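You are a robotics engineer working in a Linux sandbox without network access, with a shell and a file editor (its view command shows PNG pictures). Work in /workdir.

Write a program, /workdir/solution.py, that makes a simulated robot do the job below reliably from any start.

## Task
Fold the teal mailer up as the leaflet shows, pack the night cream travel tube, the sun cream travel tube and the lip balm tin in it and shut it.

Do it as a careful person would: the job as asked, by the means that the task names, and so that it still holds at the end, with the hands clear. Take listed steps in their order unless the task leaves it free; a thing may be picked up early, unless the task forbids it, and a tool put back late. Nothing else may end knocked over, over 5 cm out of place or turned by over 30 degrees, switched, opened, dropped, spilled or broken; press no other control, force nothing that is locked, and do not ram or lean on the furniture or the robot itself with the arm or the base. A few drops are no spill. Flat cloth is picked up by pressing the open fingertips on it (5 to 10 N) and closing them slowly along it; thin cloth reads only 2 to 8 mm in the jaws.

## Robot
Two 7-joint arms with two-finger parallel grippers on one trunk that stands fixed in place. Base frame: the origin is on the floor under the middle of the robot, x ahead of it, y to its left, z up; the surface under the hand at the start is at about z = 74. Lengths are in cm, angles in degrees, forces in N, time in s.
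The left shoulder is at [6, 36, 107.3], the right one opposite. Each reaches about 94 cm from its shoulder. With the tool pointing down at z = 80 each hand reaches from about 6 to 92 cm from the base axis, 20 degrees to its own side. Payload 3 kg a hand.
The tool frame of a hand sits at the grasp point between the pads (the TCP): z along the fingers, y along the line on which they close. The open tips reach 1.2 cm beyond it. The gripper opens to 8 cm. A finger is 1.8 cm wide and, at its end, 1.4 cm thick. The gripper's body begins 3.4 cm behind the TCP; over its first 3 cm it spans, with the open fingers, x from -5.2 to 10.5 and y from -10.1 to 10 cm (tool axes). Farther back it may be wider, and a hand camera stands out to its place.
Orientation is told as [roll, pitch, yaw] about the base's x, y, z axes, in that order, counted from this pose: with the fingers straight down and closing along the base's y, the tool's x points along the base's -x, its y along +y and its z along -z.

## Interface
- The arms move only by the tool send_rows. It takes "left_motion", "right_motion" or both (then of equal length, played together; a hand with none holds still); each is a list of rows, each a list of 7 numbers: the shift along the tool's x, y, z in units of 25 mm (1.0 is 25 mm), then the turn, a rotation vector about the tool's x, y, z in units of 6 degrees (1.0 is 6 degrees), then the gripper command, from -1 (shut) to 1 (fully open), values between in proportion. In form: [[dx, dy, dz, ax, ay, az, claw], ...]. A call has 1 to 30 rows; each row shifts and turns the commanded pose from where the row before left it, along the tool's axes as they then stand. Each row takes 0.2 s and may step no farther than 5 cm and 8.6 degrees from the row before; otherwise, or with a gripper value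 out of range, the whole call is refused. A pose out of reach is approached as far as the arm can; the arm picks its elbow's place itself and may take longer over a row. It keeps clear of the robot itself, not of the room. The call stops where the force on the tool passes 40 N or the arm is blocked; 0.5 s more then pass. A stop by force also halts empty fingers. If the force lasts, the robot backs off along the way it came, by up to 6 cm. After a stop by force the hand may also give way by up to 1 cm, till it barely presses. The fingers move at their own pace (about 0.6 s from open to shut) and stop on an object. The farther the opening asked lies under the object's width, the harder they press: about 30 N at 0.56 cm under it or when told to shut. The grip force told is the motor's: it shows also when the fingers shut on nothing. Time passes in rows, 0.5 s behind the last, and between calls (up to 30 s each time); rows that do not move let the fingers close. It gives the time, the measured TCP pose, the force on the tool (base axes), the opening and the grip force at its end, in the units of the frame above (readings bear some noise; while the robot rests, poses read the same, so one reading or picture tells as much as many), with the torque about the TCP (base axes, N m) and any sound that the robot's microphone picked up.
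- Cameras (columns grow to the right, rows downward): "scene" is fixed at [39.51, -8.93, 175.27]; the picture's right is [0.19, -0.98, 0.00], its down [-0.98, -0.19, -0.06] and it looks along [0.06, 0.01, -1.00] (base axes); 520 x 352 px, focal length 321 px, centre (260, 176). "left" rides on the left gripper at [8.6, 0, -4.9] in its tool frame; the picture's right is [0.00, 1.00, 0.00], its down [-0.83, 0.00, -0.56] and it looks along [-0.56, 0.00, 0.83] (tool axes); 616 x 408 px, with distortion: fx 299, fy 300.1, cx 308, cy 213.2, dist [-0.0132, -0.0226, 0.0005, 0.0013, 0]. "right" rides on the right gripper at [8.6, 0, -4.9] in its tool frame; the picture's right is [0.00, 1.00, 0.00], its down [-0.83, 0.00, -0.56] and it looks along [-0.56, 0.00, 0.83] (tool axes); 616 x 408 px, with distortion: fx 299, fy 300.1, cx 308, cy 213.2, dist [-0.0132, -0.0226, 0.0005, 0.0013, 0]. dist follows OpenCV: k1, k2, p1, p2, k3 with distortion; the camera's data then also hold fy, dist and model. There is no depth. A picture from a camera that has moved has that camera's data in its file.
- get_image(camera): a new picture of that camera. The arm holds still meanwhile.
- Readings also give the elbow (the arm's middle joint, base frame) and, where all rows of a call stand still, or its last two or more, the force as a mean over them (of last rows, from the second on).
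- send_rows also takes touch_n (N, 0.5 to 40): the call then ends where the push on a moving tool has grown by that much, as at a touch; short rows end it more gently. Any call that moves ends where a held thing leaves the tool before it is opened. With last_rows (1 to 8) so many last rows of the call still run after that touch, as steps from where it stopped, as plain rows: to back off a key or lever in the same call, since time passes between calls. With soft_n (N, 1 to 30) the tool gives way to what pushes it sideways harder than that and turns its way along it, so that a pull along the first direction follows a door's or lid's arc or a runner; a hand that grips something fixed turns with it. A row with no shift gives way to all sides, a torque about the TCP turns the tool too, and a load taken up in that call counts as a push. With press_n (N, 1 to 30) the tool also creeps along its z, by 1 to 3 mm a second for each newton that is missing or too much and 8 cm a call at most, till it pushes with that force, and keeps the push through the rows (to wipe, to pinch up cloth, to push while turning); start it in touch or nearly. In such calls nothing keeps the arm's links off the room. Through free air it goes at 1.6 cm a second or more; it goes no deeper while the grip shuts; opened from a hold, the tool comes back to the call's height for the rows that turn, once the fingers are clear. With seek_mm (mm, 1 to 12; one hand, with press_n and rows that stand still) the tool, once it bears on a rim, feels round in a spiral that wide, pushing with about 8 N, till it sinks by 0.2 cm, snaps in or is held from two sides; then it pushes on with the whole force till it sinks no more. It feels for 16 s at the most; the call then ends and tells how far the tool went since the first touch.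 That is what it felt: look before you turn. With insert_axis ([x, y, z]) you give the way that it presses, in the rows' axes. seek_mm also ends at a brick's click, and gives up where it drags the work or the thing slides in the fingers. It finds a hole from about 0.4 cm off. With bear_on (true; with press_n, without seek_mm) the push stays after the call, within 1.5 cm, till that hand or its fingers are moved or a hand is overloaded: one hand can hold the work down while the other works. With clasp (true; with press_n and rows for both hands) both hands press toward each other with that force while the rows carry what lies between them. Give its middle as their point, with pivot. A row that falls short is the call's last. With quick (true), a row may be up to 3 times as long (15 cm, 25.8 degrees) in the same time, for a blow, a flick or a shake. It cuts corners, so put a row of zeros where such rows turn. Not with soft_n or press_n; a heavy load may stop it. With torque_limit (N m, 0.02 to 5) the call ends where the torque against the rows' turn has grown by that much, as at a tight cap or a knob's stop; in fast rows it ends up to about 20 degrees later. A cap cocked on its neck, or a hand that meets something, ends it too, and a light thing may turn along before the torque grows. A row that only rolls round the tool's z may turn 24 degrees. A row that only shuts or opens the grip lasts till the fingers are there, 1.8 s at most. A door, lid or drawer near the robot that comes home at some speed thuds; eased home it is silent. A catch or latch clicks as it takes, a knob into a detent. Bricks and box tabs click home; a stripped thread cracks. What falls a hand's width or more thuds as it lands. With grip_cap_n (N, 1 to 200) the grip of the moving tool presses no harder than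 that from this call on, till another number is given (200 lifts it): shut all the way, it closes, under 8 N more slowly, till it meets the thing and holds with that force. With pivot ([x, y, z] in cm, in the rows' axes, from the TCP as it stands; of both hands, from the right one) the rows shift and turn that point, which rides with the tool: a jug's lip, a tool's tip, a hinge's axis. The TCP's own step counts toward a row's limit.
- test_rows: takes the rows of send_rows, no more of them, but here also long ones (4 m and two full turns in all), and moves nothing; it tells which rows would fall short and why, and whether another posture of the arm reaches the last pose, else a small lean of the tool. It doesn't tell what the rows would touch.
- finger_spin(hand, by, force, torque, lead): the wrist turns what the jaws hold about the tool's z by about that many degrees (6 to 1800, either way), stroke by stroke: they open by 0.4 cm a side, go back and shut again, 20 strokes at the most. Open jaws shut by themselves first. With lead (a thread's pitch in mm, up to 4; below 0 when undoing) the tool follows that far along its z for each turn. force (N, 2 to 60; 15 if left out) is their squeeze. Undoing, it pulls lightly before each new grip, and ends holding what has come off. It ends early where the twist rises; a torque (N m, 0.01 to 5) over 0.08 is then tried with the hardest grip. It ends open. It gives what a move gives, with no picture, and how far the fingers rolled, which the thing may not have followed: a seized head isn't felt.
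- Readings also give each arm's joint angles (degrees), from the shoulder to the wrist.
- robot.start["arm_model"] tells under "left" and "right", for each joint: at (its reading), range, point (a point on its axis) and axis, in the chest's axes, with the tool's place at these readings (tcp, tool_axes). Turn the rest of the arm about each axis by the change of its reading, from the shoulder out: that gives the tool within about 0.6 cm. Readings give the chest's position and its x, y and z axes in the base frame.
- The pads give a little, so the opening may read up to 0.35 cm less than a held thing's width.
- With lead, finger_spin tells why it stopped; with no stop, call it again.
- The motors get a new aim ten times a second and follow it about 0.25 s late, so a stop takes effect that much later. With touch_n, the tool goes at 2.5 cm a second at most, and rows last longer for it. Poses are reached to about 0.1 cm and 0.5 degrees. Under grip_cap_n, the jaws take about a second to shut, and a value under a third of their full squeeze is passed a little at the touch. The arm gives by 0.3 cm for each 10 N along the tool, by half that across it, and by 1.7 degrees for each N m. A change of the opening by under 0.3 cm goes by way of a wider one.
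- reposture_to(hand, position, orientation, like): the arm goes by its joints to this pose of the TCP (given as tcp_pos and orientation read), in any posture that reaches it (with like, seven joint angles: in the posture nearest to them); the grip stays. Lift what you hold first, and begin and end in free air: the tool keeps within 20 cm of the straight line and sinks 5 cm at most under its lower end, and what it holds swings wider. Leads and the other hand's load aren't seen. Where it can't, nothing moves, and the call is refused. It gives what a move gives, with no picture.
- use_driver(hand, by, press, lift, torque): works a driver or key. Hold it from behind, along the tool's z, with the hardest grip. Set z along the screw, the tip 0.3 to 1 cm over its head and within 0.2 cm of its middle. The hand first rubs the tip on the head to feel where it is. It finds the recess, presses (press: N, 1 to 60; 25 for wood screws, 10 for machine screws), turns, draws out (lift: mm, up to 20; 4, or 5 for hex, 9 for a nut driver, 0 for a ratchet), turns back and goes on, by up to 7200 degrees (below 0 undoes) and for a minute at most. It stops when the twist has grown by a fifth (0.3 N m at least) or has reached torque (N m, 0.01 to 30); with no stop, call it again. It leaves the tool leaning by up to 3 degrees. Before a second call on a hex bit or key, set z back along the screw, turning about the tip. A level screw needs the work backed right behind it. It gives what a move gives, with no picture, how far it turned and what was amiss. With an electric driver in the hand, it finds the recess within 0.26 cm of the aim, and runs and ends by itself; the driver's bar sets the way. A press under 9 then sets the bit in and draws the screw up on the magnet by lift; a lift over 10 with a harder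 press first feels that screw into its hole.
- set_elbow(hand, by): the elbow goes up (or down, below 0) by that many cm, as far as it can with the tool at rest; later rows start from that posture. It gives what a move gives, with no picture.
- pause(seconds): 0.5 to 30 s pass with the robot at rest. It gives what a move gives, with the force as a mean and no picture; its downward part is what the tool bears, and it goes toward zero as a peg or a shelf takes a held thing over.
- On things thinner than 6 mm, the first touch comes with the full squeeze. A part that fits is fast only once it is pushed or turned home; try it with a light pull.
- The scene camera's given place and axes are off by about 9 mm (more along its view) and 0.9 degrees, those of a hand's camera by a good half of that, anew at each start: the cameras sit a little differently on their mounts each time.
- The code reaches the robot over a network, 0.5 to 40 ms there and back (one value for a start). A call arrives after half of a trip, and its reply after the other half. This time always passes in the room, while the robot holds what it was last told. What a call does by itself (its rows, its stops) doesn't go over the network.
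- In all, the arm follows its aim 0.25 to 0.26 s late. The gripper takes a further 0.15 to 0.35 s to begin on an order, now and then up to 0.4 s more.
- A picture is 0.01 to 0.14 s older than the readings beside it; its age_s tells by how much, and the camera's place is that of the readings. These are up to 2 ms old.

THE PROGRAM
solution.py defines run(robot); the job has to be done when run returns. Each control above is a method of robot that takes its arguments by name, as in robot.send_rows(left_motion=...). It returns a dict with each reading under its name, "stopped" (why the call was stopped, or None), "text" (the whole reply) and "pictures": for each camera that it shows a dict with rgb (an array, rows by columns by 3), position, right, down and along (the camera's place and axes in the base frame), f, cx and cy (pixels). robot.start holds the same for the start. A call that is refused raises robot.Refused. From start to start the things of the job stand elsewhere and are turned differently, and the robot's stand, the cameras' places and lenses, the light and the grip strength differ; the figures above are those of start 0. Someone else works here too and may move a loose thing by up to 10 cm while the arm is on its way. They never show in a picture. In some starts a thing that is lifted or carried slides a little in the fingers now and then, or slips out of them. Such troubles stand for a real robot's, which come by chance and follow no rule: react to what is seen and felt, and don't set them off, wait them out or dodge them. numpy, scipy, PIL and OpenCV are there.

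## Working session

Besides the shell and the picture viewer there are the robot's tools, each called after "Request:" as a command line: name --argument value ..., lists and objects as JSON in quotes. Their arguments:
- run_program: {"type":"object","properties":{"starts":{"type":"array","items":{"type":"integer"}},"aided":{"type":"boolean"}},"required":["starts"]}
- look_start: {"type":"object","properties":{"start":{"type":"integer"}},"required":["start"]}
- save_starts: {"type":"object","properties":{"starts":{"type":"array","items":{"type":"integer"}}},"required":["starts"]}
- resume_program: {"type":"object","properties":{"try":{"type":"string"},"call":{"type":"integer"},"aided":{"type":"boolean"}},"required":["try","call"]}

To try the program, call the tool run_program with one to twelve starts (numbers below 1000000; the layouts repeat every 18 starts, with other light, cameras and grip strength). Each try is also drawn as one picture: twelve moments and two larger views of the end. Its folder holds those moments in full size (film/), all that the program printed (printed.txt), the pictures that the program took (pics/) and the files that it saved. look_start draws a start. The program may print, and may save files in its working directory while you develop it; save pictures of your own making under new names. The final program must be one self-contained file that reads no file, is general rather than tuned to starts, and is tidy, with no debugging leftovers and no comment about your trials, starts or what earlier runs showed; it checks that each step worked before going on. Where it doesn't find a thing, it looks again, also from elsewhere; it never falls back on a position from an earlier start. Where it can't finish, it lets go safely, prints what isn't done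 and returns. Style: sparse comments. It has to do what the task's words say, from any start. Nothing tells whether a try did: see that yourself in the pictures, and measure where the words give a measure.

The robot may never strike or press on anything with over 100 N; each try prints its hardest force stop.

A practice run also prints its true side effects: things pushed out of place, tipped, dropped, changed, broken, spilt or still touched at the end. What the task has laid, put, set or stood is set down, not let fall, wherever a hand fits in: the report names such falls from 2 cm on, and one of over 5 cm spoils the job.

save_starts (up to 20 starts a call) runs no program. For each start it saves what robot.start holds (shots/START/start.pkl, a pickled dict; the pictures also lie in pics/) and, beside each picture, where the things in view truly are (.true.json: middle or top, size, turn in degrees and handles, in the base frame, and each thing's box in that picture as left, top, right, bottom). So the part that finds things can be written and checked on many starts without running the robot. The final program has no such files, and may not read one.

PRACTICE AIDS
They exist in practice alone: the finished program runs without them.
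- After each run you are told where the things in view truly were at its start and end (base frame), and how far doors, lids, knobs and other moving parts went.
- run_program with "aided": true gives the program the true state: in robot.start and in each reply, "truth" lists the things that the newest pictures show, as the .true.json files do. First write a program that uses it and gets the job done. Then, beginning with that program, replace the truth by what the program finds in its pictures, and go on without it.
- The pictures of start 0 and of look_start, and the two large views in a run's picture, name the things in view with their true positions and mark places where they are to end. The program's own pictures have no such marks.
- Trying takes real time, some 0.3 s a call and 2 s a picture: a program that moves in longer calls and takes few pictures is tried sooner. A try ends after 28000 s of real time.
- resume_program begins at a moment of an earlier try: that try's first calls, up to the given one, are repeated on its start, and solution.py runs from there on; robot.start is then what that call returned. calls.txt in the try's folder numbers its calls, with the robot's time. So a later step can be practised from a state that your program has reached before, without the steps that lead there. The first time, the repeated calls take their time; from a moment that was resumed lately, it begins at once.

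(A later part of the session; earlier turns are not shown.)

```bash
cd /workdir; ls runs/002_start0 runs/002_start0/*/; cat runs/002_start0/calls.txt | cut -c1-200; head -30 runs/002_start0/printed.txt; cd runs/002_start0; python3 -c "
import cv2,numpy as np
ims=[cv2.imread(f'leaf{i}.png')[::-1,::-1] for i in range(6)]+[cv2.imread(f'blank{i}.png')[::-1,::-1] for i in range(3)]
cv2.imwrite('/workdir/pics/m.png',np.vstack([np.hstack(ims[r*3:r*3+3]) for r in range(3)]))"
```

```text
runs/002_start0:
blank0.png
blank1.png
blank2.png
calls.txt
film
film.png
leaf0.png
leaf1.png
leaf2.png
leaf3.png
leaf4.png
leaf5.png
pics
printed.txt
solution.py

runs/002_start0/film/:
00_0s.png
01_0s.png
02_5s.png
03_5s.png
04_5s.png
05_10s.png
06_10s.png
07_16s.png
08_16s.png
09_16s.png
10_18s.png
11_18s.png

runs/002_start0/pics/:
000_left.json
000_left.png
000_right.json
000_right.png
000_scene.json
000_scene.png
004_right.json
004_right.png
006_right.json
006_right.png
008_right.json
008_right.png
011_right.json
011_right.png
013_right.json
013_right.png
015_right.json
015_right.png
017_right.json
017_right.png
020_right.json
020_right.png
022_right.json
022_right.png
1 3.0 s send_rows
2 5.3 s send_rows
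3 5.3 s get_image
4 6.6 s send_rows
5 6.6 s get_image
6 8.5 s send_rows
7 8.5 s get_image
8 10.4 s send_rows
9 10.4 s get_image
10 11.7 s send_rows
11 11.7 s get_image
12 12.9 s send_rows
13 12.9 s get_image
14 14.2 s send_rows
15 14.2 s get_image
16 16.1 s send_rows
17 16.1 s get_image
18 17.7 s send_rows
19 17.7 s get_image
['stopped', 'text', 'time_s', 'left_tcp_pos', 'left_orientation', 'left_ft_force', 'left_ft_torque', 'left_gripper_width', 'left_gripper_force', 'left_joint angles', 'left_elbow', 'right_tcp_pos', 'right_orientation', 'right_ft_force', 'right_ft_torque', 'right_gripper_width', 'right_gripper_force', 'right_joint angles', 'right_elbow', 'chest position', 'chest axes', 'truth', 'pictures', 'arm_model']
time_s: 3.0
left_tcp_pos: [44.93, 45.02, 110.12]
left_orientation: [-0.1, 0.0, -0.1]
left_ft_force: [0.4, -0.7, -0.5]
left_ft_torque: [0.01, 0.03, -0.01]
left_gripper_width: 8.0
left_gripper_force: 0.0
left_joint angles: [1.6, -28.2, -13.2, 141.7, -6.6, 66.0, -7.4]
left_elbow: [-1.65, 38.09, 138.86]
right_tcp_pos: [61.41, -32.65, 97.58]
right_orientation: [0.0, 0.0, 0.0]
right_ft_force: [-0.1, 0.6, 0.4]
right_ft_torque: [0.01, 0.0, -0.01]
right_gripper_width: 8.01
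right_gripper_force: 0.1
right_joint angles: [5.1, 7.7, -1.7, 123.7, 0.3, 48.6, 3.3]
right_elbow: [18.41, -35.34, 137.53]
left joints allow a turn about the tool's z of: [250.0, -190.0]
chest position: [0.03, -0.02, 107.31]
chest axes: [[1.0, 0.0, -0.0002], [0.0, 1.0, 0.0001], [0.0002, -0.0001, 1.0]]
dict_keys([])
time_s: 5.3
left_tcp_pos: [44.88, 45.02, 110.16]
left_orientation: [0.0, 0.0, 0.0]
left_ft_force: [0.0, 0.5, 0.6]
left_ft_torque: [0.01, -0.01, -0.02]
left_gripper_width: 8.0
left_gripper_force: 0.2
left_joint angles: [1.5, -28.2, -13.1, 141.7, -6.7, 66.0, -7.3]
```

View /workdir/pics/m.png

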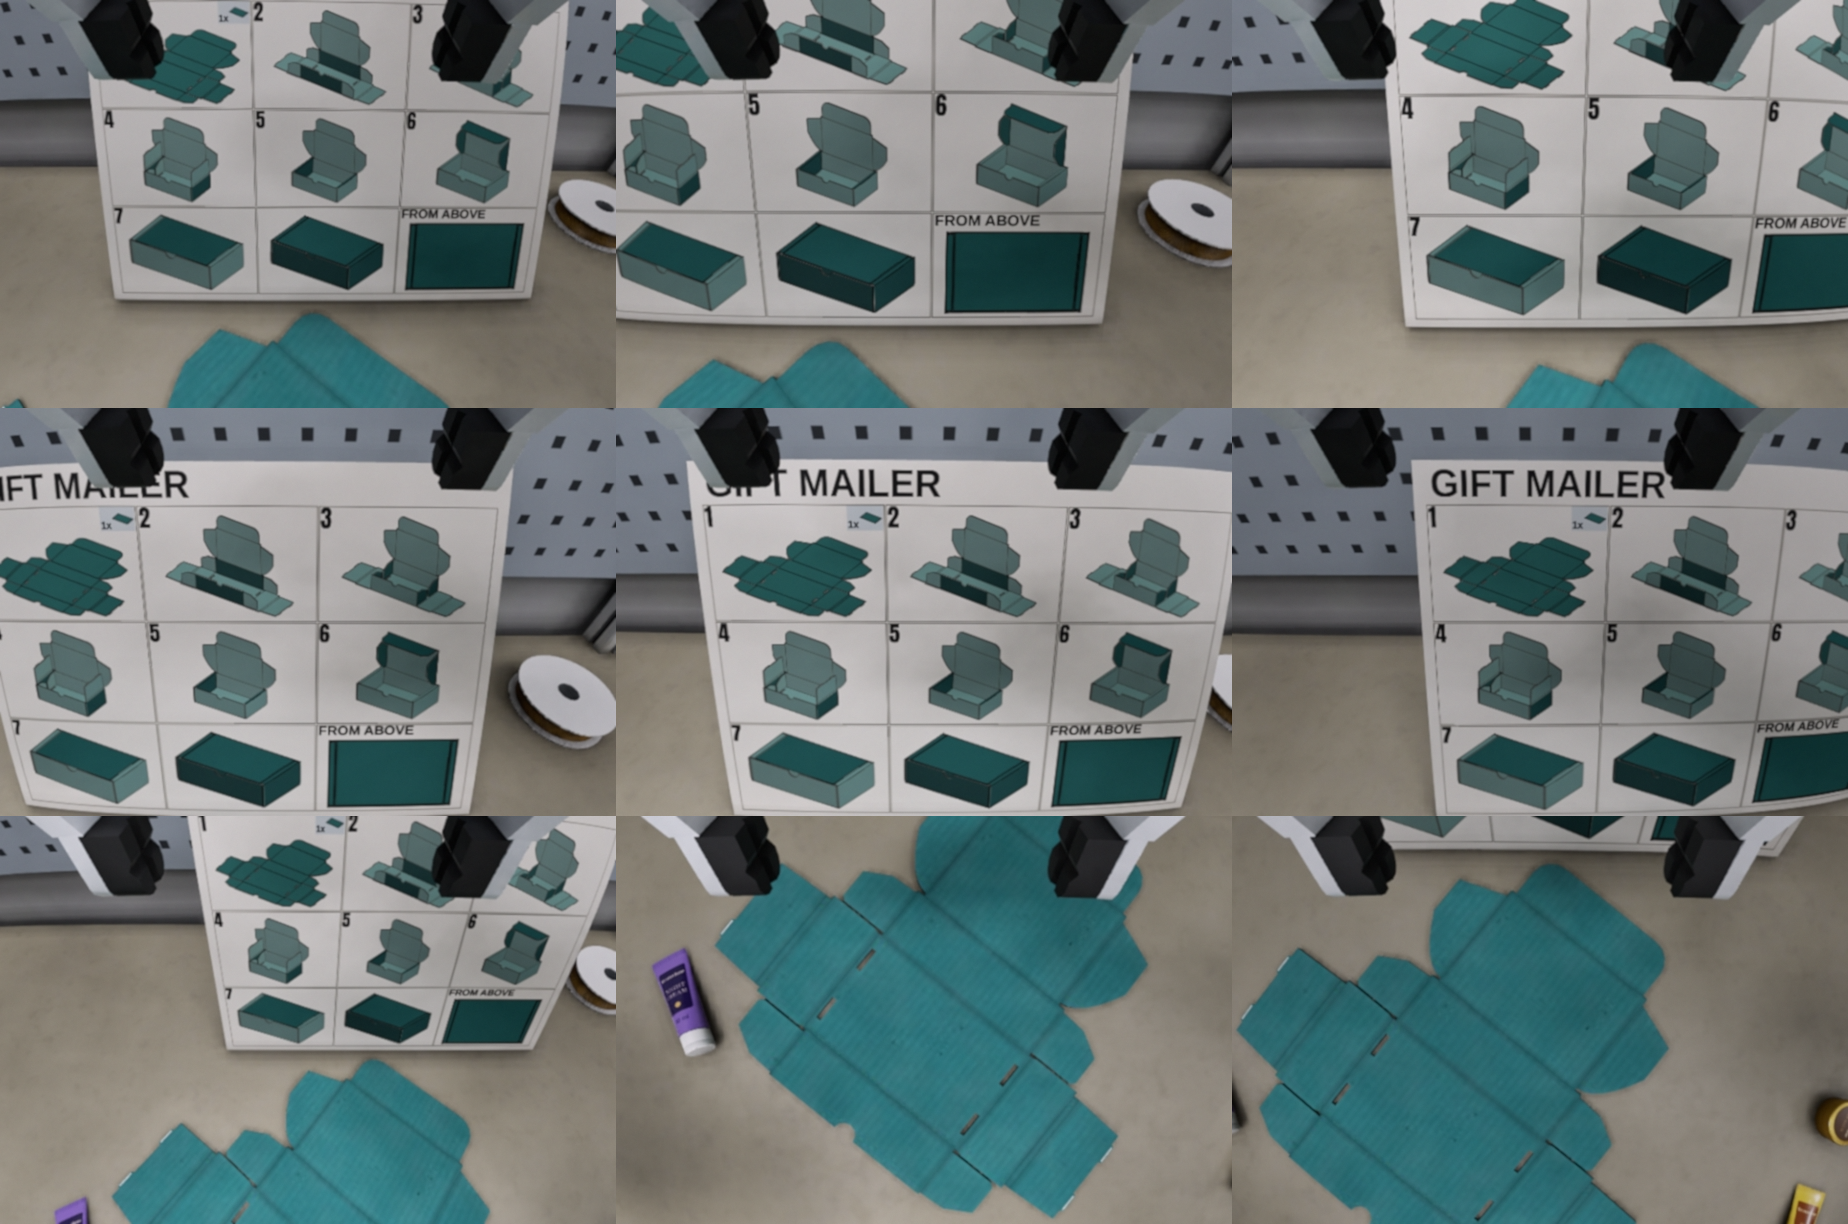

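```bash
cd /workdir/runs/002_start0; python3 -c "
import cv2,numpy as np,json
im=cv2.imread('leaf4.png')[::-1,::-1]
cv2.imwrite('/workdir/pics/m.png',cv2.resize(im[90:408,80:616],None,fx=3.2,fy=3.2,interpolation=cv2.INTER_CUBIC))
out=[]
for n in ['020','022']:
    c=json.load(open(f'pics/{n}_right.json')); im=cv2.imread(f'pics/{n}_right.png')
    S=25
    u,v=np.meshgrid(np.arange(-23,23,1/S),np.arange(26,-13,-1/S))
    a=np.radians(-128.3); ex=np.array([np.cos(a),np.sin(a),0]); ey=np.array([-np.sin(a),np.cos(a),0])
    P=np.array([52.9,2.0,74.3])+u[...,None]*ex+v[...,None]*ey
    R=np.array([c['right'],c['down'],c['along']]); Q=(P-c['position'])@R.T
    x=Q[...,0]/Q[...,2]; y=Q[...,1]/Q[...,2]; r2=x*x+y*y; k1,k2,p1,p2,k3=c['dist']
    f=1+k1*r2+k2*r2*r2
    xd=x*f+2*p1*x*y+p2*(r2+2*x*x); yd=y*f+p1*(r2+2*y*y)+2*p2*x*y
    o=cv2.remap(im,(xd*c['f']+c['cx']).astype('f4'),(yd*c['fy']+c['cy']).astype('f4'),cv2.INTER_CUBIC)
    for g in range(-20,25,5): cv2.line(o,((g+23)*S,0),((g+23)*S,12),(0,0,255)); cv2.putText(o,str(g),((g+23)*S,25),0,.5,(0,0,255))
    for g in range(-10,26,5): cv2.line(o,(0,(26-g)*S),(12,(26-g)*S),(0,0,255)); cv2.putText(o,str(g),(14,(26-g)*S),0,.5,(0,0,255))
    cv2.imwrite(f'/workdir/pics/r{n}.png',o)
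"
cd /workdir; python3 -c "
import json,numpy as np,collections
acc=collections.defaultdict(list)
for i in range(18):
    d={}
    for c in ['scene','left','right']:
        for t in json.load(open(f'shots/{i}/pics/000_{c}.true.json'))['things']: d[t['name']]=t
    m=d['teal mailer']; a=np.radians(m['yaw']); R=np.array([[np.cos(a),np.sin(a),0],[-np.sin(a),np.cos(a),0],[0,0,1]]); o=np.array(m['centre'])
    for n,t in d.items():
        if 'pivot' in t: acc[n].append(np.r_[R@(t['pivot']-o),R@(t['centre']-o),R@t['axis'],R@(np.array(t.get('handles',[o])[0])-o)])
        if 'inside' in n: acc[n].append(R@(t['top']-o))
        if 'leaflet' in n or 'spool' in n or 'ribbon' in n: print(i,t)
np.set_printoptions(precision=2,suppress=True,linewidth=200)
for n in sorted(acc): print(n.ljust(32),np.mean(acc[n],0),len(acc[n]))
"
```

```text
teal mailer back wall            [-0.01  5.65  0.   -0.02  8.43  0.    1.   -0.    0.    0.    0.    0.  ] 13
teal mailer front wall           [-0.01 -5.64  0.    0.   -8.36  0.   -1.    0.    0.    0.    0.    0.  ] 12
teal mailer inside               [-0.01  0.41  0.2 ] 18
teal mailer left back ear        [ -8.97   8.47   0.   -11.46   8.29   0.     0.     1.     0.   -13.42   7.88   0.  ] 14
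teal mailer left front ear       [ -9.    -8.47   0.   -11.48  -8.26   0.     0.     1.     0.   -13.45  -7.86   0.  ] 15
teal mailer left inner wall      [-15.5    0.02   0.   -18.2    0.03   0.     0.     1.     0.   -20.13   0.03   0.  ] 12
teal mailer left lid wing        [ -8.19  16.5    0.   -10.2   16.77   0.     0.     1.     0.   -11.99  17.98   0.  ] 11
teal mailer left outer wall      [ -9.34   0.01   0.   -12.09   0.02   0.     0.     1.     0.     0.     0.     0.  ] 12
teal mailer left wall top        [-14.82  -0.02   0.   -15.18  -0.02   0.     0.     1.     0.     0.     0.     0.  ] 11
teal mailer lid                  [ 0.01 11.15  0.    0.   16.65  0.    1.   -0.    0.    0.    0.    0.  ] 15
teal mailer right back ear       [ 9.01  8.47  0.   11.48  8.26  0.   -0.   -1.    0.   13.45  7.87  0.  ] 14
teal mailer right front ear      [ 8.99 -8.48  0.   11.46 -8.26  0.   -0.   -1.    0.   13.43 -7.87  0.  ] 13
teal mailer right inner wall     [15.5  -0.02  0.   18.23 -0.01  0.   -0.   -1.    0.   20.15 -0.    0.  ] 11
teal mailer right lid wing       [ 8.21 16.49  0.   10.21 16.76  0.   -0.   -1.    0.   12.02 17.95  0.  ] 11
teal mailer right outer wall     [ 9.33 -0.01  0.   12.11  0.    0.   -0.   -1.    0.    0.    0.    0.  ] 10
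teal mailer right wall top       [14.82  0.01  0.   15.18 -0.02  0.   -0.   -1.    0.    0.    0.    0.  ] 10
teal mailer tuck flap            [ 0.01 22.1   0.    0.02 24.53  0.    1.   -0.    0.    0.02 26.14  0.  ] 14
```

View /workdir/pics/m.png

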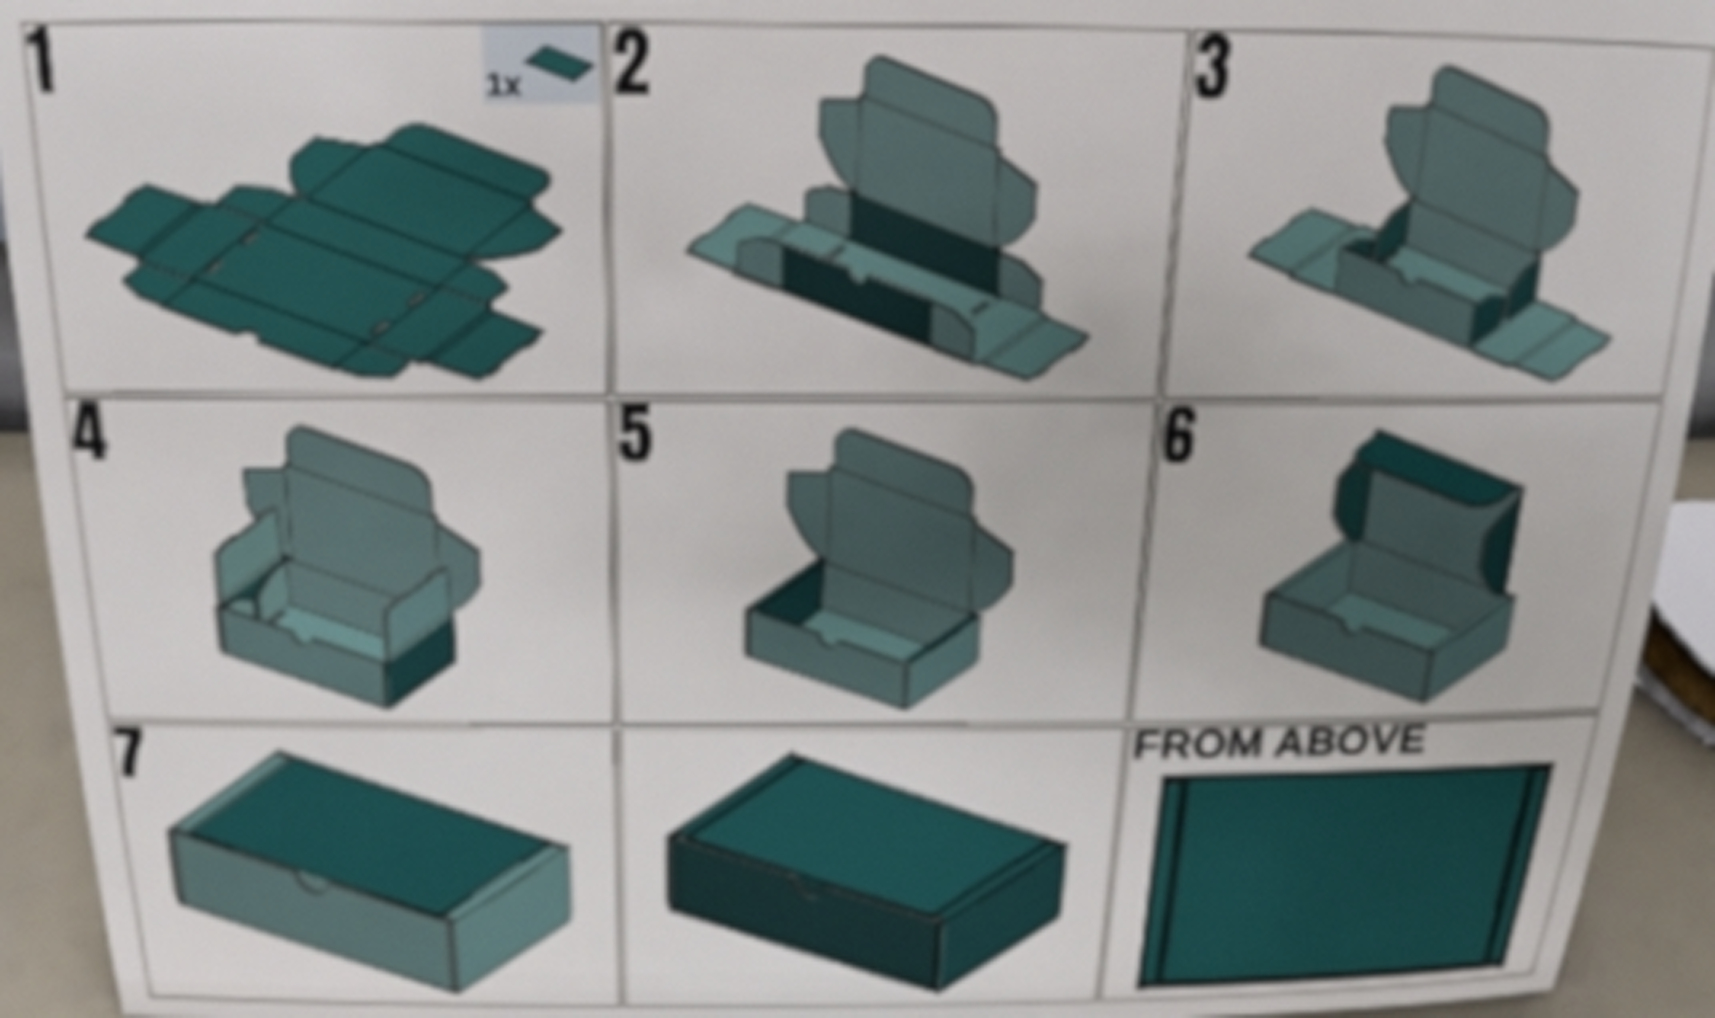

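View /workdir/pics/r020.png

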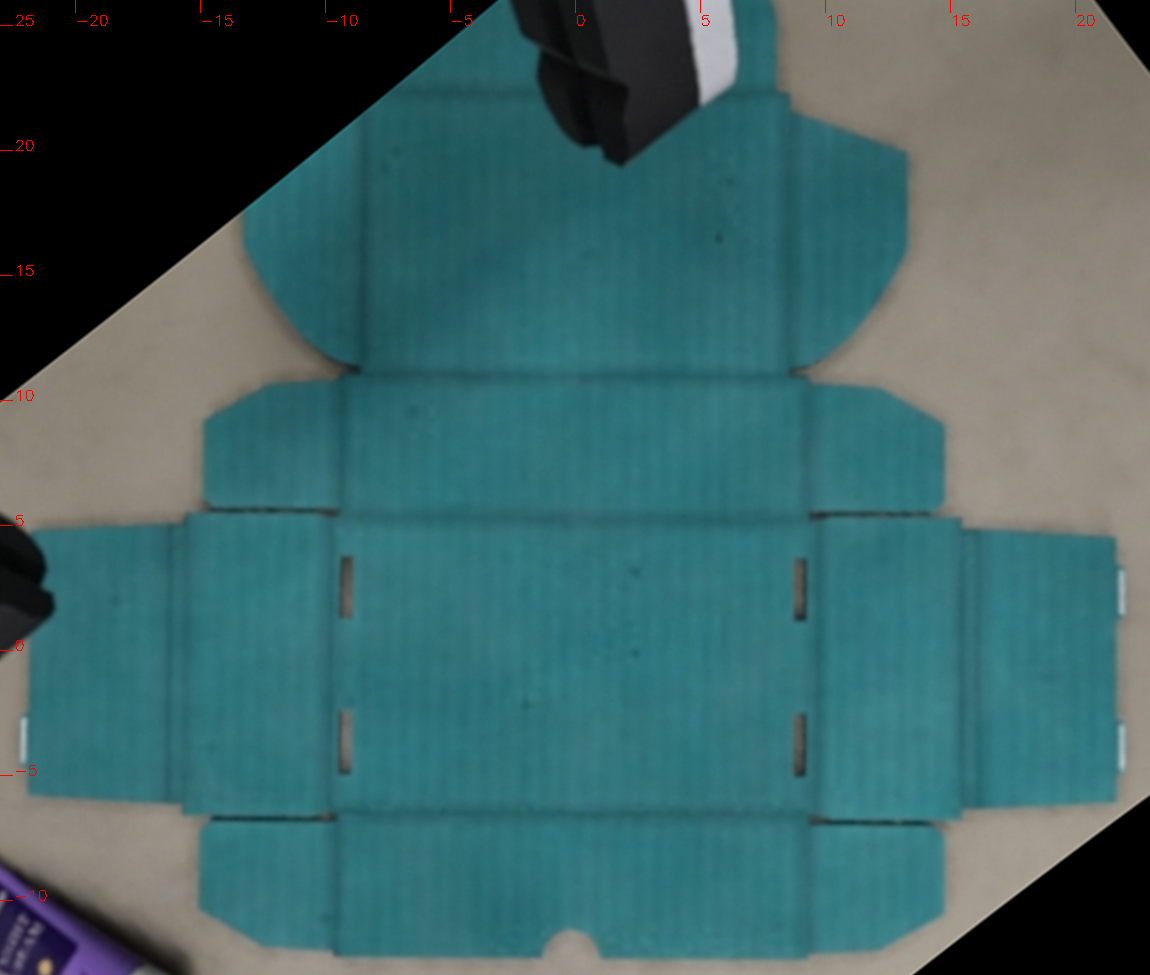

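View /workdir/pics/r022.png

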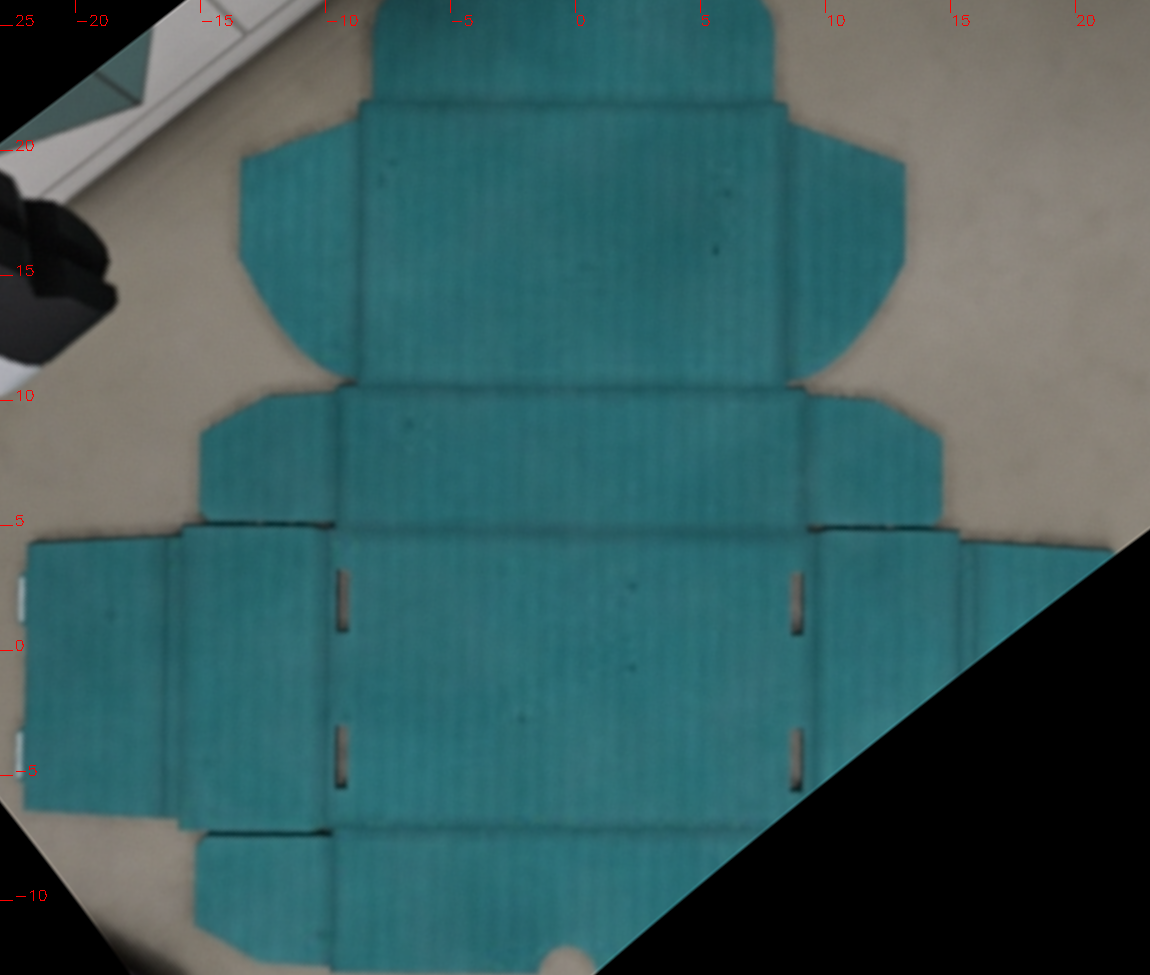

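View /workdir/runs/002_start0/film.png

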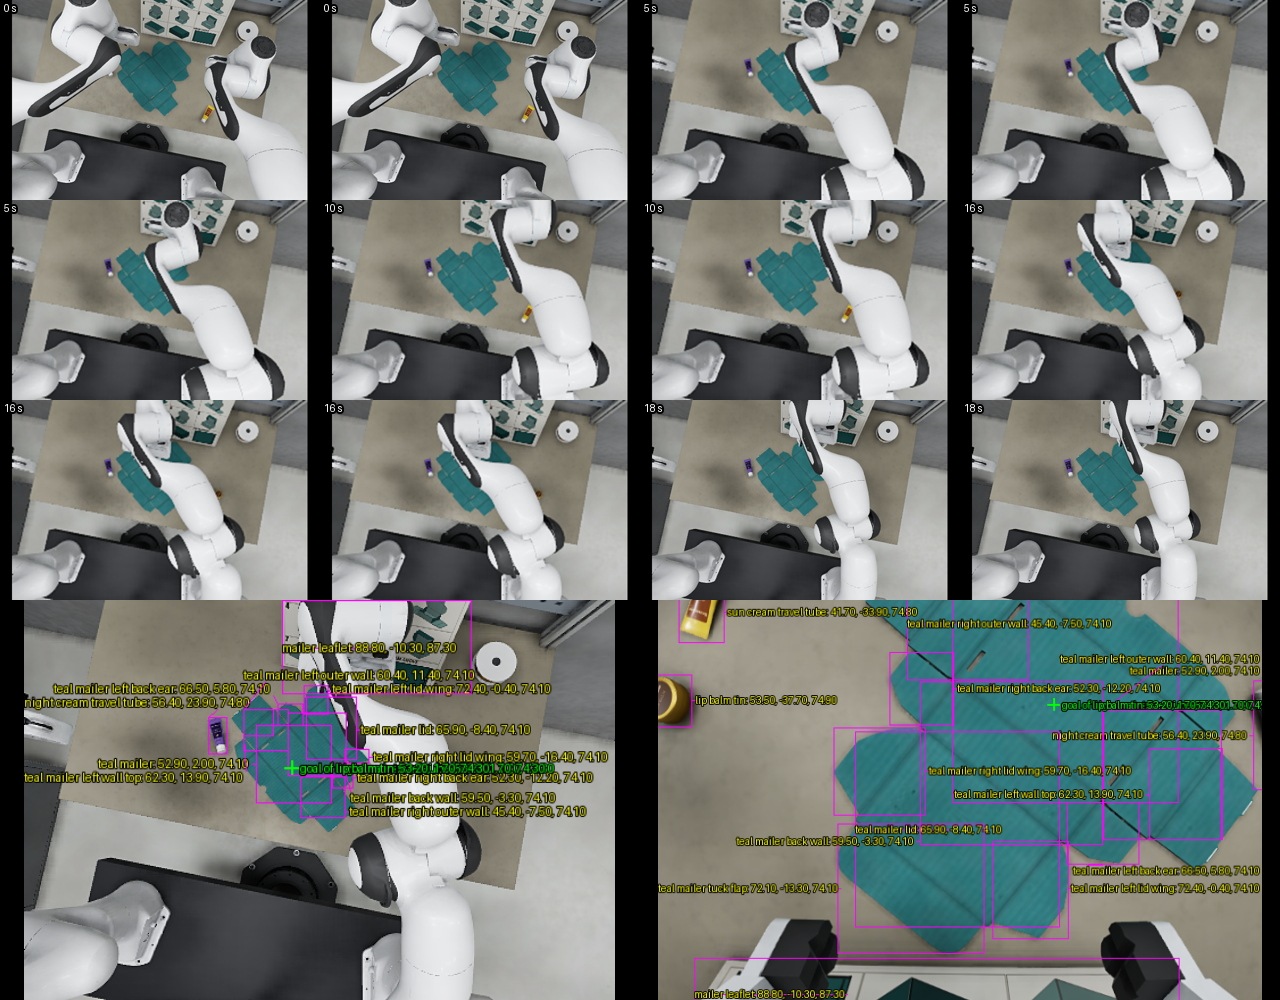

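```bash
cd /workdir; python3 -c "
import pkgutil,sys
print(sorted(m.name for m in pkgutil.iter_modules() if 'site-packages' in str(m.module_finder) or 'dist-packages' in str(m.module_finder)))
import cv2,scipy,numpy;print(cv2.__version__,scipy.__version__,numpy.__version__)
import pickle,numpy as np
print(cv2.imread('runs/002_start0/film/05_10s.png').shape)
for i in range(18):
    s=pickle.load(open(f'shots/{i}/start.pkl','rb')); c=s['pictures']['scene']; l=s['pictures']['left']
    print(i,s['left_tcp_pos'],s['right_tcp_pos'],s['chest position'],c['position'],round(c['f']),l['f'],l['cx'],l['cy'],l.get('dist'),l['rgb'].shape)
"; which gcc g++ cc
```

```text
['OpenGL', 'PIL', 'absl', 'etils', 'fsspec', 'glfw', 'importlib_resources', 'mujoco', 'numpy', 'scipy', 'typing_extensions', 'zipp']
4.12.0 1.16.1 2.3.5
(400, 640, 3)
0 [61.37, 13.48, 107.05] [61.4, -32.65, 97.61] [0.01, -0.01, 107.31] [ 39.51  -8.93 175.27] 321 299.0 308.0 213.2 [-0.0132 -0.0226  0.0005  0.0013  0.    ] (408, 616, 3)
1 [48.02, 25.21, 106.95] [57.06, -24.46, 106.26] [0.02, 0.01, 107.3] [ 21.72  68.87 142.58] 405 299.0 308.0 213.2 [-0.0132 -0.0226  0.0005  0.0013  0.    ] (408, 616, 3)
2 [61.55, 12.29, 107.55] [47.38, -25.61, 100.05] [-0.0, -0.01, 107.3] [ 10.5   93.69 150.2 ] 484 299.0 308.0 213.2 [-0.0132 -0.0226  0.0005  0.0013  0.    ] (408, 616, 3)
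3 [58.78, 20.65, 103.6] [43.98, -32.0, 103.05] [0.01, -0.0, 107.29] [  5.05  64.88 134.37] 456 299.0 308.0 213.2 [-0.0132 -0.0226  0.0005  0.0013  0.    ] (408, 616, 3)
4 [46.68, 26.8, 106.08] [49.95, -15.08, 101.84] [-0.01, -0.0, 107.31] [ 23.74  71.03 134.72] 461 299.0 308.0 213.2 [-0.0132 -0.0226  0.0005  0.0013  0.    ] (408, 616, 3)
5 [53.96, 24.79, 98.34] [59.87, -31.61, 98.81] [0.0, 0.0, 107.28] [ 40.72   5.83 178.52] 473 299.0 308.0 213.2 [-0.0132 -0.0226  0.0005  0.0013  0.    ] (408, 616, 3)
6 [51.39, 34.74, 107.14] [55.58, -11.33, 105.69] [0.0, -0.01, 107.33] [ -5.4   97.31 159.82] 484 299.0 308.0 213.2 [-0.0132 -0.0226  0.0005  0.0013  0.    ] (408, 616, 3)
7 [58.66, 34.84, 107.09] [55.21, -19.28, 108.07] [0.01, -0.01, 107.29] [  6.68  58.93 142.83] 484 299.0 308.0 213.2 [-0.0132 -0.0226  0.0005  0.0013  0.    ] (408, 616, 3)
8 [58.76, 25.6, 108.07] [60.49, -18.16, 106.94] [-0.0, -0.01, 107.31] [ 41.11 -69.31 144.05] 452 299.0 308.0 213.2 [-0.0132 -0.0226  0.0005  0.0013  0.    ] (408, 616, 3)
9 [55.65, 16.52, 99.42] [54.72, -31.31, 97.37] [0.01, -0.0, 107.32] [-46.09 123.41 215.2 ] 484 299.0 308.0 213.2 [-0.0132 -0.0226  0.0005  0.0013  0.    ] (408, 616, 3)
10 [55.22, 9.62, 99.81] [49.23, -41.96, 99.94] [0.02, -0.0, 107.32] [  29.02 -103.06  160.34] 484 299.0 308.0 213.2 [-0.0132 -0.0226  0.0005  0.0013  0.    ] (408, 616, 3)
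11 [60.4, 16.76, 108.1] [46.77, -30.0, 100.52] [0.0, 0.0, 107.3] [ 23.13  89.1  162.47] 484 299.0 308.0 213.2 [-0.0132 -0.0226  0.0005  0.0013  0.    ] (408, 616, 3)
12 [50.07, 14.06, 104.71] [52.02, -39.7, 99.5] [0.01, -0.0, 107.3] [ 23.14  67.09 134.2 ] 394 299.0 308.0 213.2 [-0.0132 -0.0226  0.0005  0.0013  0.    ] (408, 616, 3)
13 [59.59, 21.4, 104.27] [62.03, -25.24, 106.25] [-0.01, -0.0, 107.32] [ 27.39  92.87 173.68] 484 299.0 308.0 213.2 [-0.0132 -0.0226  0.0005  0.0013  0.    ] (408, 616, 3)
14 [49.63, 19.54, 103.02] [46.72, -30.7, 101.28] [0.01, 0.01, 107.29] [  20.23 -109.56  208.76] 484 299.0 308.0 213.2 [-0.0132 -0.0226  0.0005  0.0013  0.    ] (408, 616, 3)
15 [53.19, 11.57, 103.16] [51.71, -38.92, 101.98] [-0.01, 0.01, 107.29] [ 41.25  62.79 149.32] 349 299.0 308.0 213.2 [-0.0132 -0.0226  0.0005  0.0013  0.    ] (408, 616, 3)
16 [53.72, 20.8, 108.22] [58.61, -22.52, 104.06] [-0.01, -0.0, 107.3] [ 32.8  109.75 151.96] 484 299.0 308.0 213.2 [-0.0132 -0.0226  0.0005  0.0013  0.    ] (408, 616, 3)
17 [61.86, 21.11, 101.28] [54.16, -25.93, 104.35] [0.01, 0.01, 107.29] [ 54.56  79.42 139.42] 451 299.0 308.0 213.2 [-0.0132 -0.0226  0.0005  0.0013  0.    ] (408, 616, 3)which: no gcc in (/usr/local/sbin:/usr/local/bin:/usr/sbin:/usr/bin:/sbin:/bin)
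which: no g++ in (/usr/local/sbin:/usr/local/bin:/usr/sbin:/usr/bin:/sbin:/bin)
which: no cc in (/usr/local/sbin:/usr/local/bin:/usr/sbin:/usr/bin:/sbin:/bin)
```

```bash
cd /workdir; cat > dev/base.py <<'EOF'
import numpy as np, cv2, time
from scipy.spatial.transform import Rotation as Rot
np.set_printoptions(precision=2, suppress=True, linewidth=200)
R0 = np.diag([-1.0, 1.0, -1.0])
X, Y, Z = np.eye(3)
def rot(axis, deg):
    a = np.asarray(axis, float); return Rot.from_rotvec(a/np.linalg.norm(a)*np.radians(deg)).as_matrix()
def rpy2R(o): return Rot.from_euler('xyz', o, degrees=True).as_matrix() @ R0
def R2rpy(R): return Rot.from_matrix(R @ R0.T).as_euler('xyz', degrees=True)
def cs(a): return np.cos(np.radians(a)), np.sin(np.radians(a))
LOG = open('log.txt', 'w')
def log(*a): print(*a, file=LOG, flush=True)
SHORT = {'front wall':'F','back wall':'B','lid':'L','tuck flap':'T','left front ear':'lfe','right front ear':'rfe','left back ear':'lbe','right back ear':'rbe',
 'left outer wall':'lo','left wall top':'lt','left inner wall':'li','right outer wall':'ro','right wall top':'rt','right inner wall':'ri','left lid wing':'lw','right lid wing':'rw'}

class Bot:
    def __init__(s, robot):
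        s.r = robot; s.last = robot.start; s.grip = {}; s.n = 0; s.M = None
        for h in ('left', 'right'): s.grip[h] = s.last[h+'_gripper_width']
        s.truth()
    def pose(s, h): return np.array(s.last[h+'_tcp_pos'], float), rpy2R(s.last[h+'_orientation'])
    def things(s):
        t = s.last.get('truth') or []
        if isinstance(t, dict): t = t.get('things', t)
        return {x['name']: x for x in t}
    def truth(s):
        t = s.things()
        if 'teal mailer' in t:
            m = t['teal mailer']; s.M = np.array([*m['centre'][:2], 74.0]), rot(Z, m['yaw']); s.m = m
    def W(s, p): return s.M[0] + s.M[1] @ np.array(p, float)
    def ori(s, yaw, tilt=0, taxis=Y):
        return s.M[1] @ rot(taxis, tilt) @ rot(Z, yaw) @ R0
    def st(s, tag=''):
        t = s.things(); out = f"[{s.n}] {tag} t={s.last['time_s']}"
        for h in ('left', 'right'):
            p = s.M[1].T @ (s.pose(h)[0]-s.M[0]); f = s.M[1].T @ np.array(s.last[h+'_ft_force'])
            out += f" {h[0]}:{p} f{np.round(f,1)} w{s.last[h+'_gripper_width']}"
        if 'teal mailer' in t: m = t['teal mailer']; out += f" M{m['centre']},{m['yaw']:.0f},{m['tilt']}"
        out += ' ' + ' '.join(f"{v}={t['teal mailer '+k]['now']:.0f}" for k, v in SHORT.items() if 'teal mailer '+k in t and abs(t['teal mailer '+k]['now']) > 0.5)
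        if s.last.get('stopped'): out += ' STOP:' + str(s.last['stopped'])
        for l in s.last['text'].split('\n'):
            if not l.startswith(('left_', 'right_', 'time_s', 'chest')) and 'joints allow' not in l: out += ' | ' + l[:200]
        log(out)
    def send(s, **k):
        s.last = s.r.send_rows(**k); s.n += 1; return s.last
    def call(s, name, **k):
        s.last = getattr(s.r, name)(**k); s.n += 1; return s.last
    def shot(s, cam, name=None):
        s.call('get_image', camera=cam)
    def mk(s, start, pts):
        out = []; pp, Rp = start
        for p, R, w in pts:
            out.append([float(x) for x in [*(Rp.T@(p-pp)/2.5), *(np.degrees(Rot.from_matrix(Rp.T@R).as_rotvec())/6), np.clip(w/4-1, -1, 1)]])
            pp, Rp = p, R
        return out
    def path(s, v=3.0, a=7.0, opts={}, **ways):
        cur = {h: (*s.pose(h), s.grip[h]) for h in ways}; pts = {h: [] for h in ways}
        for i in range(len(next(iter(ways.values())))):
            nxt = {}
            for h in ways:
                w = ways[h][i]; nxt[h] = (np.array(w[0], float), w[1], w[2] if len(w) > 2 else cur[h][2])
            n = int(max(max(1, np.ceil(np.linalg.norm(nxt[h][0]-cur[h][0])/v), np.ceil(np.degrees(Rot.from_matrix(cur[h][1].T@nxt[h][1]).magnitude())/a)) for h in ways))
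            for h in ways:
                rv = Rot.from_matrix(cur[h][1].T@nxt[h][1]).as_rotvec()
                for j in range(1, n+1):
                    pts[h].append((cur[h][0]+(nxt[h][0]-cur[h][0])*j/n, cur[h][1]@Rot.from_rotvec(rv*j/n).as_matrix(), nxt[h][2]))
            cur = nxt
        N = len(next(iter(pts.values())))
        for i in range(0, N, 30):
            s.send(**{h+'_motion': s.mk(s.pose(h), pts[h][i:i+30]) for h in ways}, **opts)
            if s.last['stopped']: break
        for h in ways: s.grip[h] = cur[h][2]
        return s.last
    def go(s, h, p, R=None, w=None, v=3.0, **k):
        return s.path(v=v, opts=k, **{h: [(p, s.pose(h)[1] if R is None else R, s.grip[h] if w is None else w)]})
    def still(s, h, n=3, **k):
        return s.send(**{h+'_motion': [[0, 0, 0, 0, 0, 0, float(np.clip(s.grip[h]/4-1, -1, 1))]]*n}, **k)
EOF
cat > dev/t.py <<'EOF'
def run(robot):
    b = Bot(robot); b.st()
    RL, RR = b.ori(0), b.ori(180)
    log(R2rpy(RL), R2rpy(RR))
    b.path(left=[(b.W([-24.5,0,10]),RL,0)], right=[(b.W([4,0,10]),RR,0)]); b.st('above')
    b.shot('scene'); b.shot('left'); b.shot('right')
    b.go('right', b.W([4,0,2.5]),RR); b.go('right', b.W([4,0,0]),RR, v=0.3, touch_n=3); b.st('touch card')
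    b.still('right'); b.st('still')
    b.still('right', 5, press_n=12, bear_on=True); b.st('press')
    b.go('left', b.W([-23,0,2.5]),RL); b.go('left', b.W([-23,0,0]),RL, v=0.3, touch_n=3); b.st('touch table')
    z0 = b.pose('left')[0][2]-74
    b.shot('left')
    for x in np.arange(-22.4,-21.2,0.15):
        b.go('left', b.W([x,0,z0+0.08]),RL); b.still('left'); b.st('x%.2f'%x)
    b.shot('left'); b.shot('scene'); b.st()
EOF
cat dev/base.py dev/t.py > solution.py
```

```text
(no output)
```

Request:
run_program --starts '[1]' --aided true

```text
start 1: the program crashed; ended at 4 s after 4 calls; force stops 0; side effects: none; picture: runs/003_start1/film.png
truly, at the start (base frame, cm): teal mailer middle [56.3, -0.6, 74.1], turned -65.0 degrees; night cream travel tube middle [54.1, 43.3, 74.8], turned -71.0 degrees; teal mailer inside top [56.7, -0.5, 74.3], turned -65.0 degrees; sun cream travel tube middle [52.2, -22.8, 74.8], turned -128.0 degrees; lip balm tin middle [74.7, -15.5, 74.9], turned -20.0 degrees; teal mailer right inner wall middle [64.1, -17.1, 74.1], turned to 0.0 degrees (shut 90.0, open 0.0); teal mailer right front ear middle [53.8, -14.6, 74.1], turned to -0.0 degrees (shut 90.0, open 0.0); teal mailer left inner wall middle [48.5, 15.8, 74.1], turned to 0.0 degrees (shut 90.0, open 0.0); teal mailer right wall top middle [62.8, -14.4, 74.1], turned to 0.0 degrees (shut 90.0, open 0.0); teal mailer right outer wall middle [61.5, -11.6, 74.1], turned to -0.0 degrees (shut 90.0, open 0.0); teal mailer left wall top middle [49.8, 13.1, 74.1], turned to 0.0 degrees (shut 90.0, open 0.0); teal mailer left outer wall middle [51.1, 10.3, 74.1], turned to -0.0 degrees (shut 90.0, open 0.0); teal mailer left back ear middle [58.9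, 13.3, 74.1], turned to 0.0 degrees (shut 90.0, open 0.0); teal mailer right back ear middle [68.7, -7.4, 74.1], turned to 0.0 degrees (shut 90.0, open 0.0); teal mailer left front ear middle [43.9, 6.2, 74.1], turned to -0.0 degrees (shut 90.0, open 0.0); teal mailer front wall middle [48.8, -4.2, 74.1], turned to 0.0 degrees (shut 90.0, open 0.0)
truly, at the end (base frame, cm): teal mailer middle [56.3, -0.6, 74.1], turned -65.0 degrees; night cream travel tube middle [54.1, 43.3, 74.8], turned -71.0 degrees; teal mailer inside top [56.7, -0.5, 74.3], turned -65.0 degrees; sun cream travel tube middle [52.2, -22.8, 74.8], turned -128.0 degrees; lip balm tin middle [74.7, -15.5, 74.9], turned -20.0 degrees; teal mailer left inner wall middle [48.5, 15.8, 74.1], turned to 0.0 degrees (shut 90.0, open 0.0); teal mailer right outer wall middle [61.5, -11.6, 74.1], turned to -0.0 degrees (shut 90.0, open 0.0); teal mailer front wall middle [48.8, -4.2, 74.1], turned to 0.0 degrees (shut 90.0, open 0.0); teal mailer left wall top middle [49.8, 13.1, 74.1], turned to 0.0 degrees (shut 90.0, open 0.0); teal mailer back wall middle [63.9, 3.0, 74.1], turned to -0.0 degrees (shut 90.0, open 0.0); teal mailer right front ear middle [53.8, -14.6, 74.1], turned to -0.0 degrees (shut 90.0, open 0.0); teal mailer right wall top middle [62.8, -14.4, 74.1], turned to 0.0 degrees (shut 90.0, open 0.0); teal mailer right back ear middle [68.7, -7.4, 74.1], turned to 0.0 degrees (shut 90.0, open 0.0); teal mailer left outer wall middle [51.1, 10.3, 74.1], turned to -0.0 degrees (shut 90.0, open 0.0); teal mailer right inner wall middle [64.1, -17.1, 74.1], turned to 0.0 degrees (shut 90.0, open 0.0); teal mailer left back ear middle [58.9, 13.3, 74.1], turned to 0.0 degrees (shut 90.0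, open 0.0)
truly, parts that move: teal mailer right inner wall turns from 90 (shut) to 0 (open) degrees: 0 at the start, 0 to 0 on the way, 0 at the end; teal mailer right front ear turns from 90 (shut) to 0 (open) degrees: -0 at the start, -0 to -0 on the way, -0 at the end; teal mailer left inner wall turns from 90 (shut) to 0 (open) degrees: 0 at the start, 0 to 0 on the way, 0 at the end; teal mailer right wall top turns from 90 (shut) to 0 (open) degrees: 0 at the start, 0 to 0 on the way, 0 at the end; teal mailer right outer wall turns from 90 (shut) to 0 (open) degrees: -0 at the start, -0 to -0 on the way, -0 at the end; teal mailer left wall top turns from 90 (shut) to 0 (open) degrees: 0 at the start, 0 to 0 on the way, 0 at the end; teal mailer left outer wall turns from 90 (shut) to 0 (open) degrees: -0 at the start, -0 to -0 on the way, -0 at the end; teal mailer left back ear turns from 90 (shut) to 0 (open) degrees: 0 at the start, 0 to 0 on the way, 0 at the end
Traceback (most recent call last):
  File "solution.py", line 84, in run
    b.go('right', b.W([4,0,2.5]),RR); b.go('right', b.W([4,0,0]),RR, v=0.3, touch_n=3); b.st('touch card')
    ~~~~^^^^^^^^^^^^^^^^^^^^^^^^^^^^
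  File "solution.py", line 75, in go
    return s.path(v=v, opts=k, **{h: [(p, s.pose(h)[1] if R is None else R, s.grip[h] if w is None else w)]})
           ~~~~~~^^^^^^^^^^^^^^^^^^^^^^^^^^^^^^^^^^^^^^^^^^^^^^^^^^^^^^^^^^^^^^^^^^^^^^^^^^^^^^^^^^^^^^^^^^^^
  File "solution.py", line 57, in path
    cur = {h: (*s.pose(h), s.grip[h]) for h in ways}; pts = {h: [] for h in ways}
                ~~~~~~^^^
  File "solution.py", line 21, in pose
    def pose(s, h): return np.array(s.last[h+'_tcp_pos'], float), rpy2R(s.last[h+'_orientation'])
                                    ~~~~~~^^^^^^^^^^^^^^
KeyError: 'right_tcp_pos'
```

```bash
cd /workdir; cat > dev/l <<'EOF'
#!/bin/bash
d=$(ls -dt /workdir/runs/*/ | head -1); echo $d; cat $d/log.txt | cut -c1-${1:-330}
EOF
cat > dev/m <<'EOF'
#!/usr/bin/env python3
import sys,glob,os,cv2,numpy as np
a=sys.argv[1:]
d=sorted(glob.glob('/workdir/runs/*/'),key=os.path.getmtime)[-1]
if a and a[0].startswith('r='): d=sorted(glob.glob('/workdir/runs/'+a.pop(0)[2:]+'*/'))[-1]
fs=sorted(glob.glob(d+'pics/*.png'))
fs=[f for f in fs if not os.path.basename(f).startswith('000')]
if a and a[0].startswith('c='): c=a.pop(0)[2:]; fs=[f for f in fs if c in os.path.basename(f)]
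if a and a[0].startswith('f='): d2=a.pop(0)[2:]; fs=sorted(glob.glob(d+d2))
if a: fs=eval('fs['+a[0]+']') if ':' in a[0] else [fs[int(i)] for i in a[0].split(',')]
ims=[]
for f in fs:
    im=cv2.imread(f)
    if 'scene' not in f and '/pics/' in f: im=im[::-1,::-1]
    im=cv2.resize(im,(616,408)); cv2.putText(im,os.path.basename(f)[:-4],(5,400),0,.6,(0,0,255),2); ims.append(im)
n=len(ims); c=1 if n==1 else 2 if n in(2,4) else 3 if n<=9 else 4
while len(ims)%c: ims.append(np.zeros_like(ims[0]))
o=np.vstack([np.hstack(ims[i:i+c]) for i in range(0,len(ims),c)])
W=int(a[1]) if len(a)>1 else 1400
if o.shape[1]>W: o=cv2.resize(o,None,fx=W/o.shape[1],fy=W/o.shape[1],interpolation=cv2.INTER_AREA)
cv2.imwrite('/workdir/pics/m.png',o)
EOF
chmod +x dev/l dev/m; dev/l; dev/m
```

```text
/workdir/runs/003_start1/
[0]  t=0.0 l:[-26.89   3.4   32.95] f[-0.7 -0.6  0.5] w8.02 r:[21.95 -9.39 32.26] f[-0.7 -0.5  0.2] w8.0 M[56.3, -0.6, 74.1],-65,0 
[  0.   0. -65.] [  0.   0. 115.]
[1] above t=4.0 l:[-24.49  -0.04   9.96] f[-0.4  1.   0.7] w0.03 r:[ 4.08 -0.08  9.95] f[-0.4 -0.  -0.2] w0.01 M[56.3, -0.6, 74.1],-65,0 
```

View /workdir/pics/m.png

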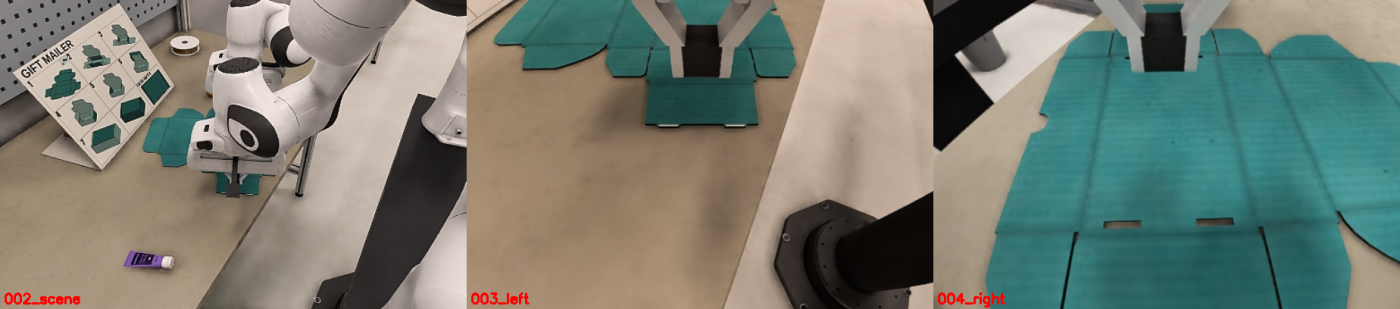

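```bash
cd /workdir; python3 - <<'EOF'
s=open('dev/base.py').read()
s=s.replace("s.last = getattr(s.r, name)(**k); s.n += 1; return s.last","s.last = {**s.last, **getattr(s.r, name)(**k)}; s.n += 1; return s.last")
s=s.replace("s.last = s.r.send_rows(**k); s.n += 1; return s.last","return s.call('send_rows', **k)")
open('dev/base.py','w').write(s)
EOF
cat dev/base.py dev/t.py > solution.py
```

```text
(no output)
```

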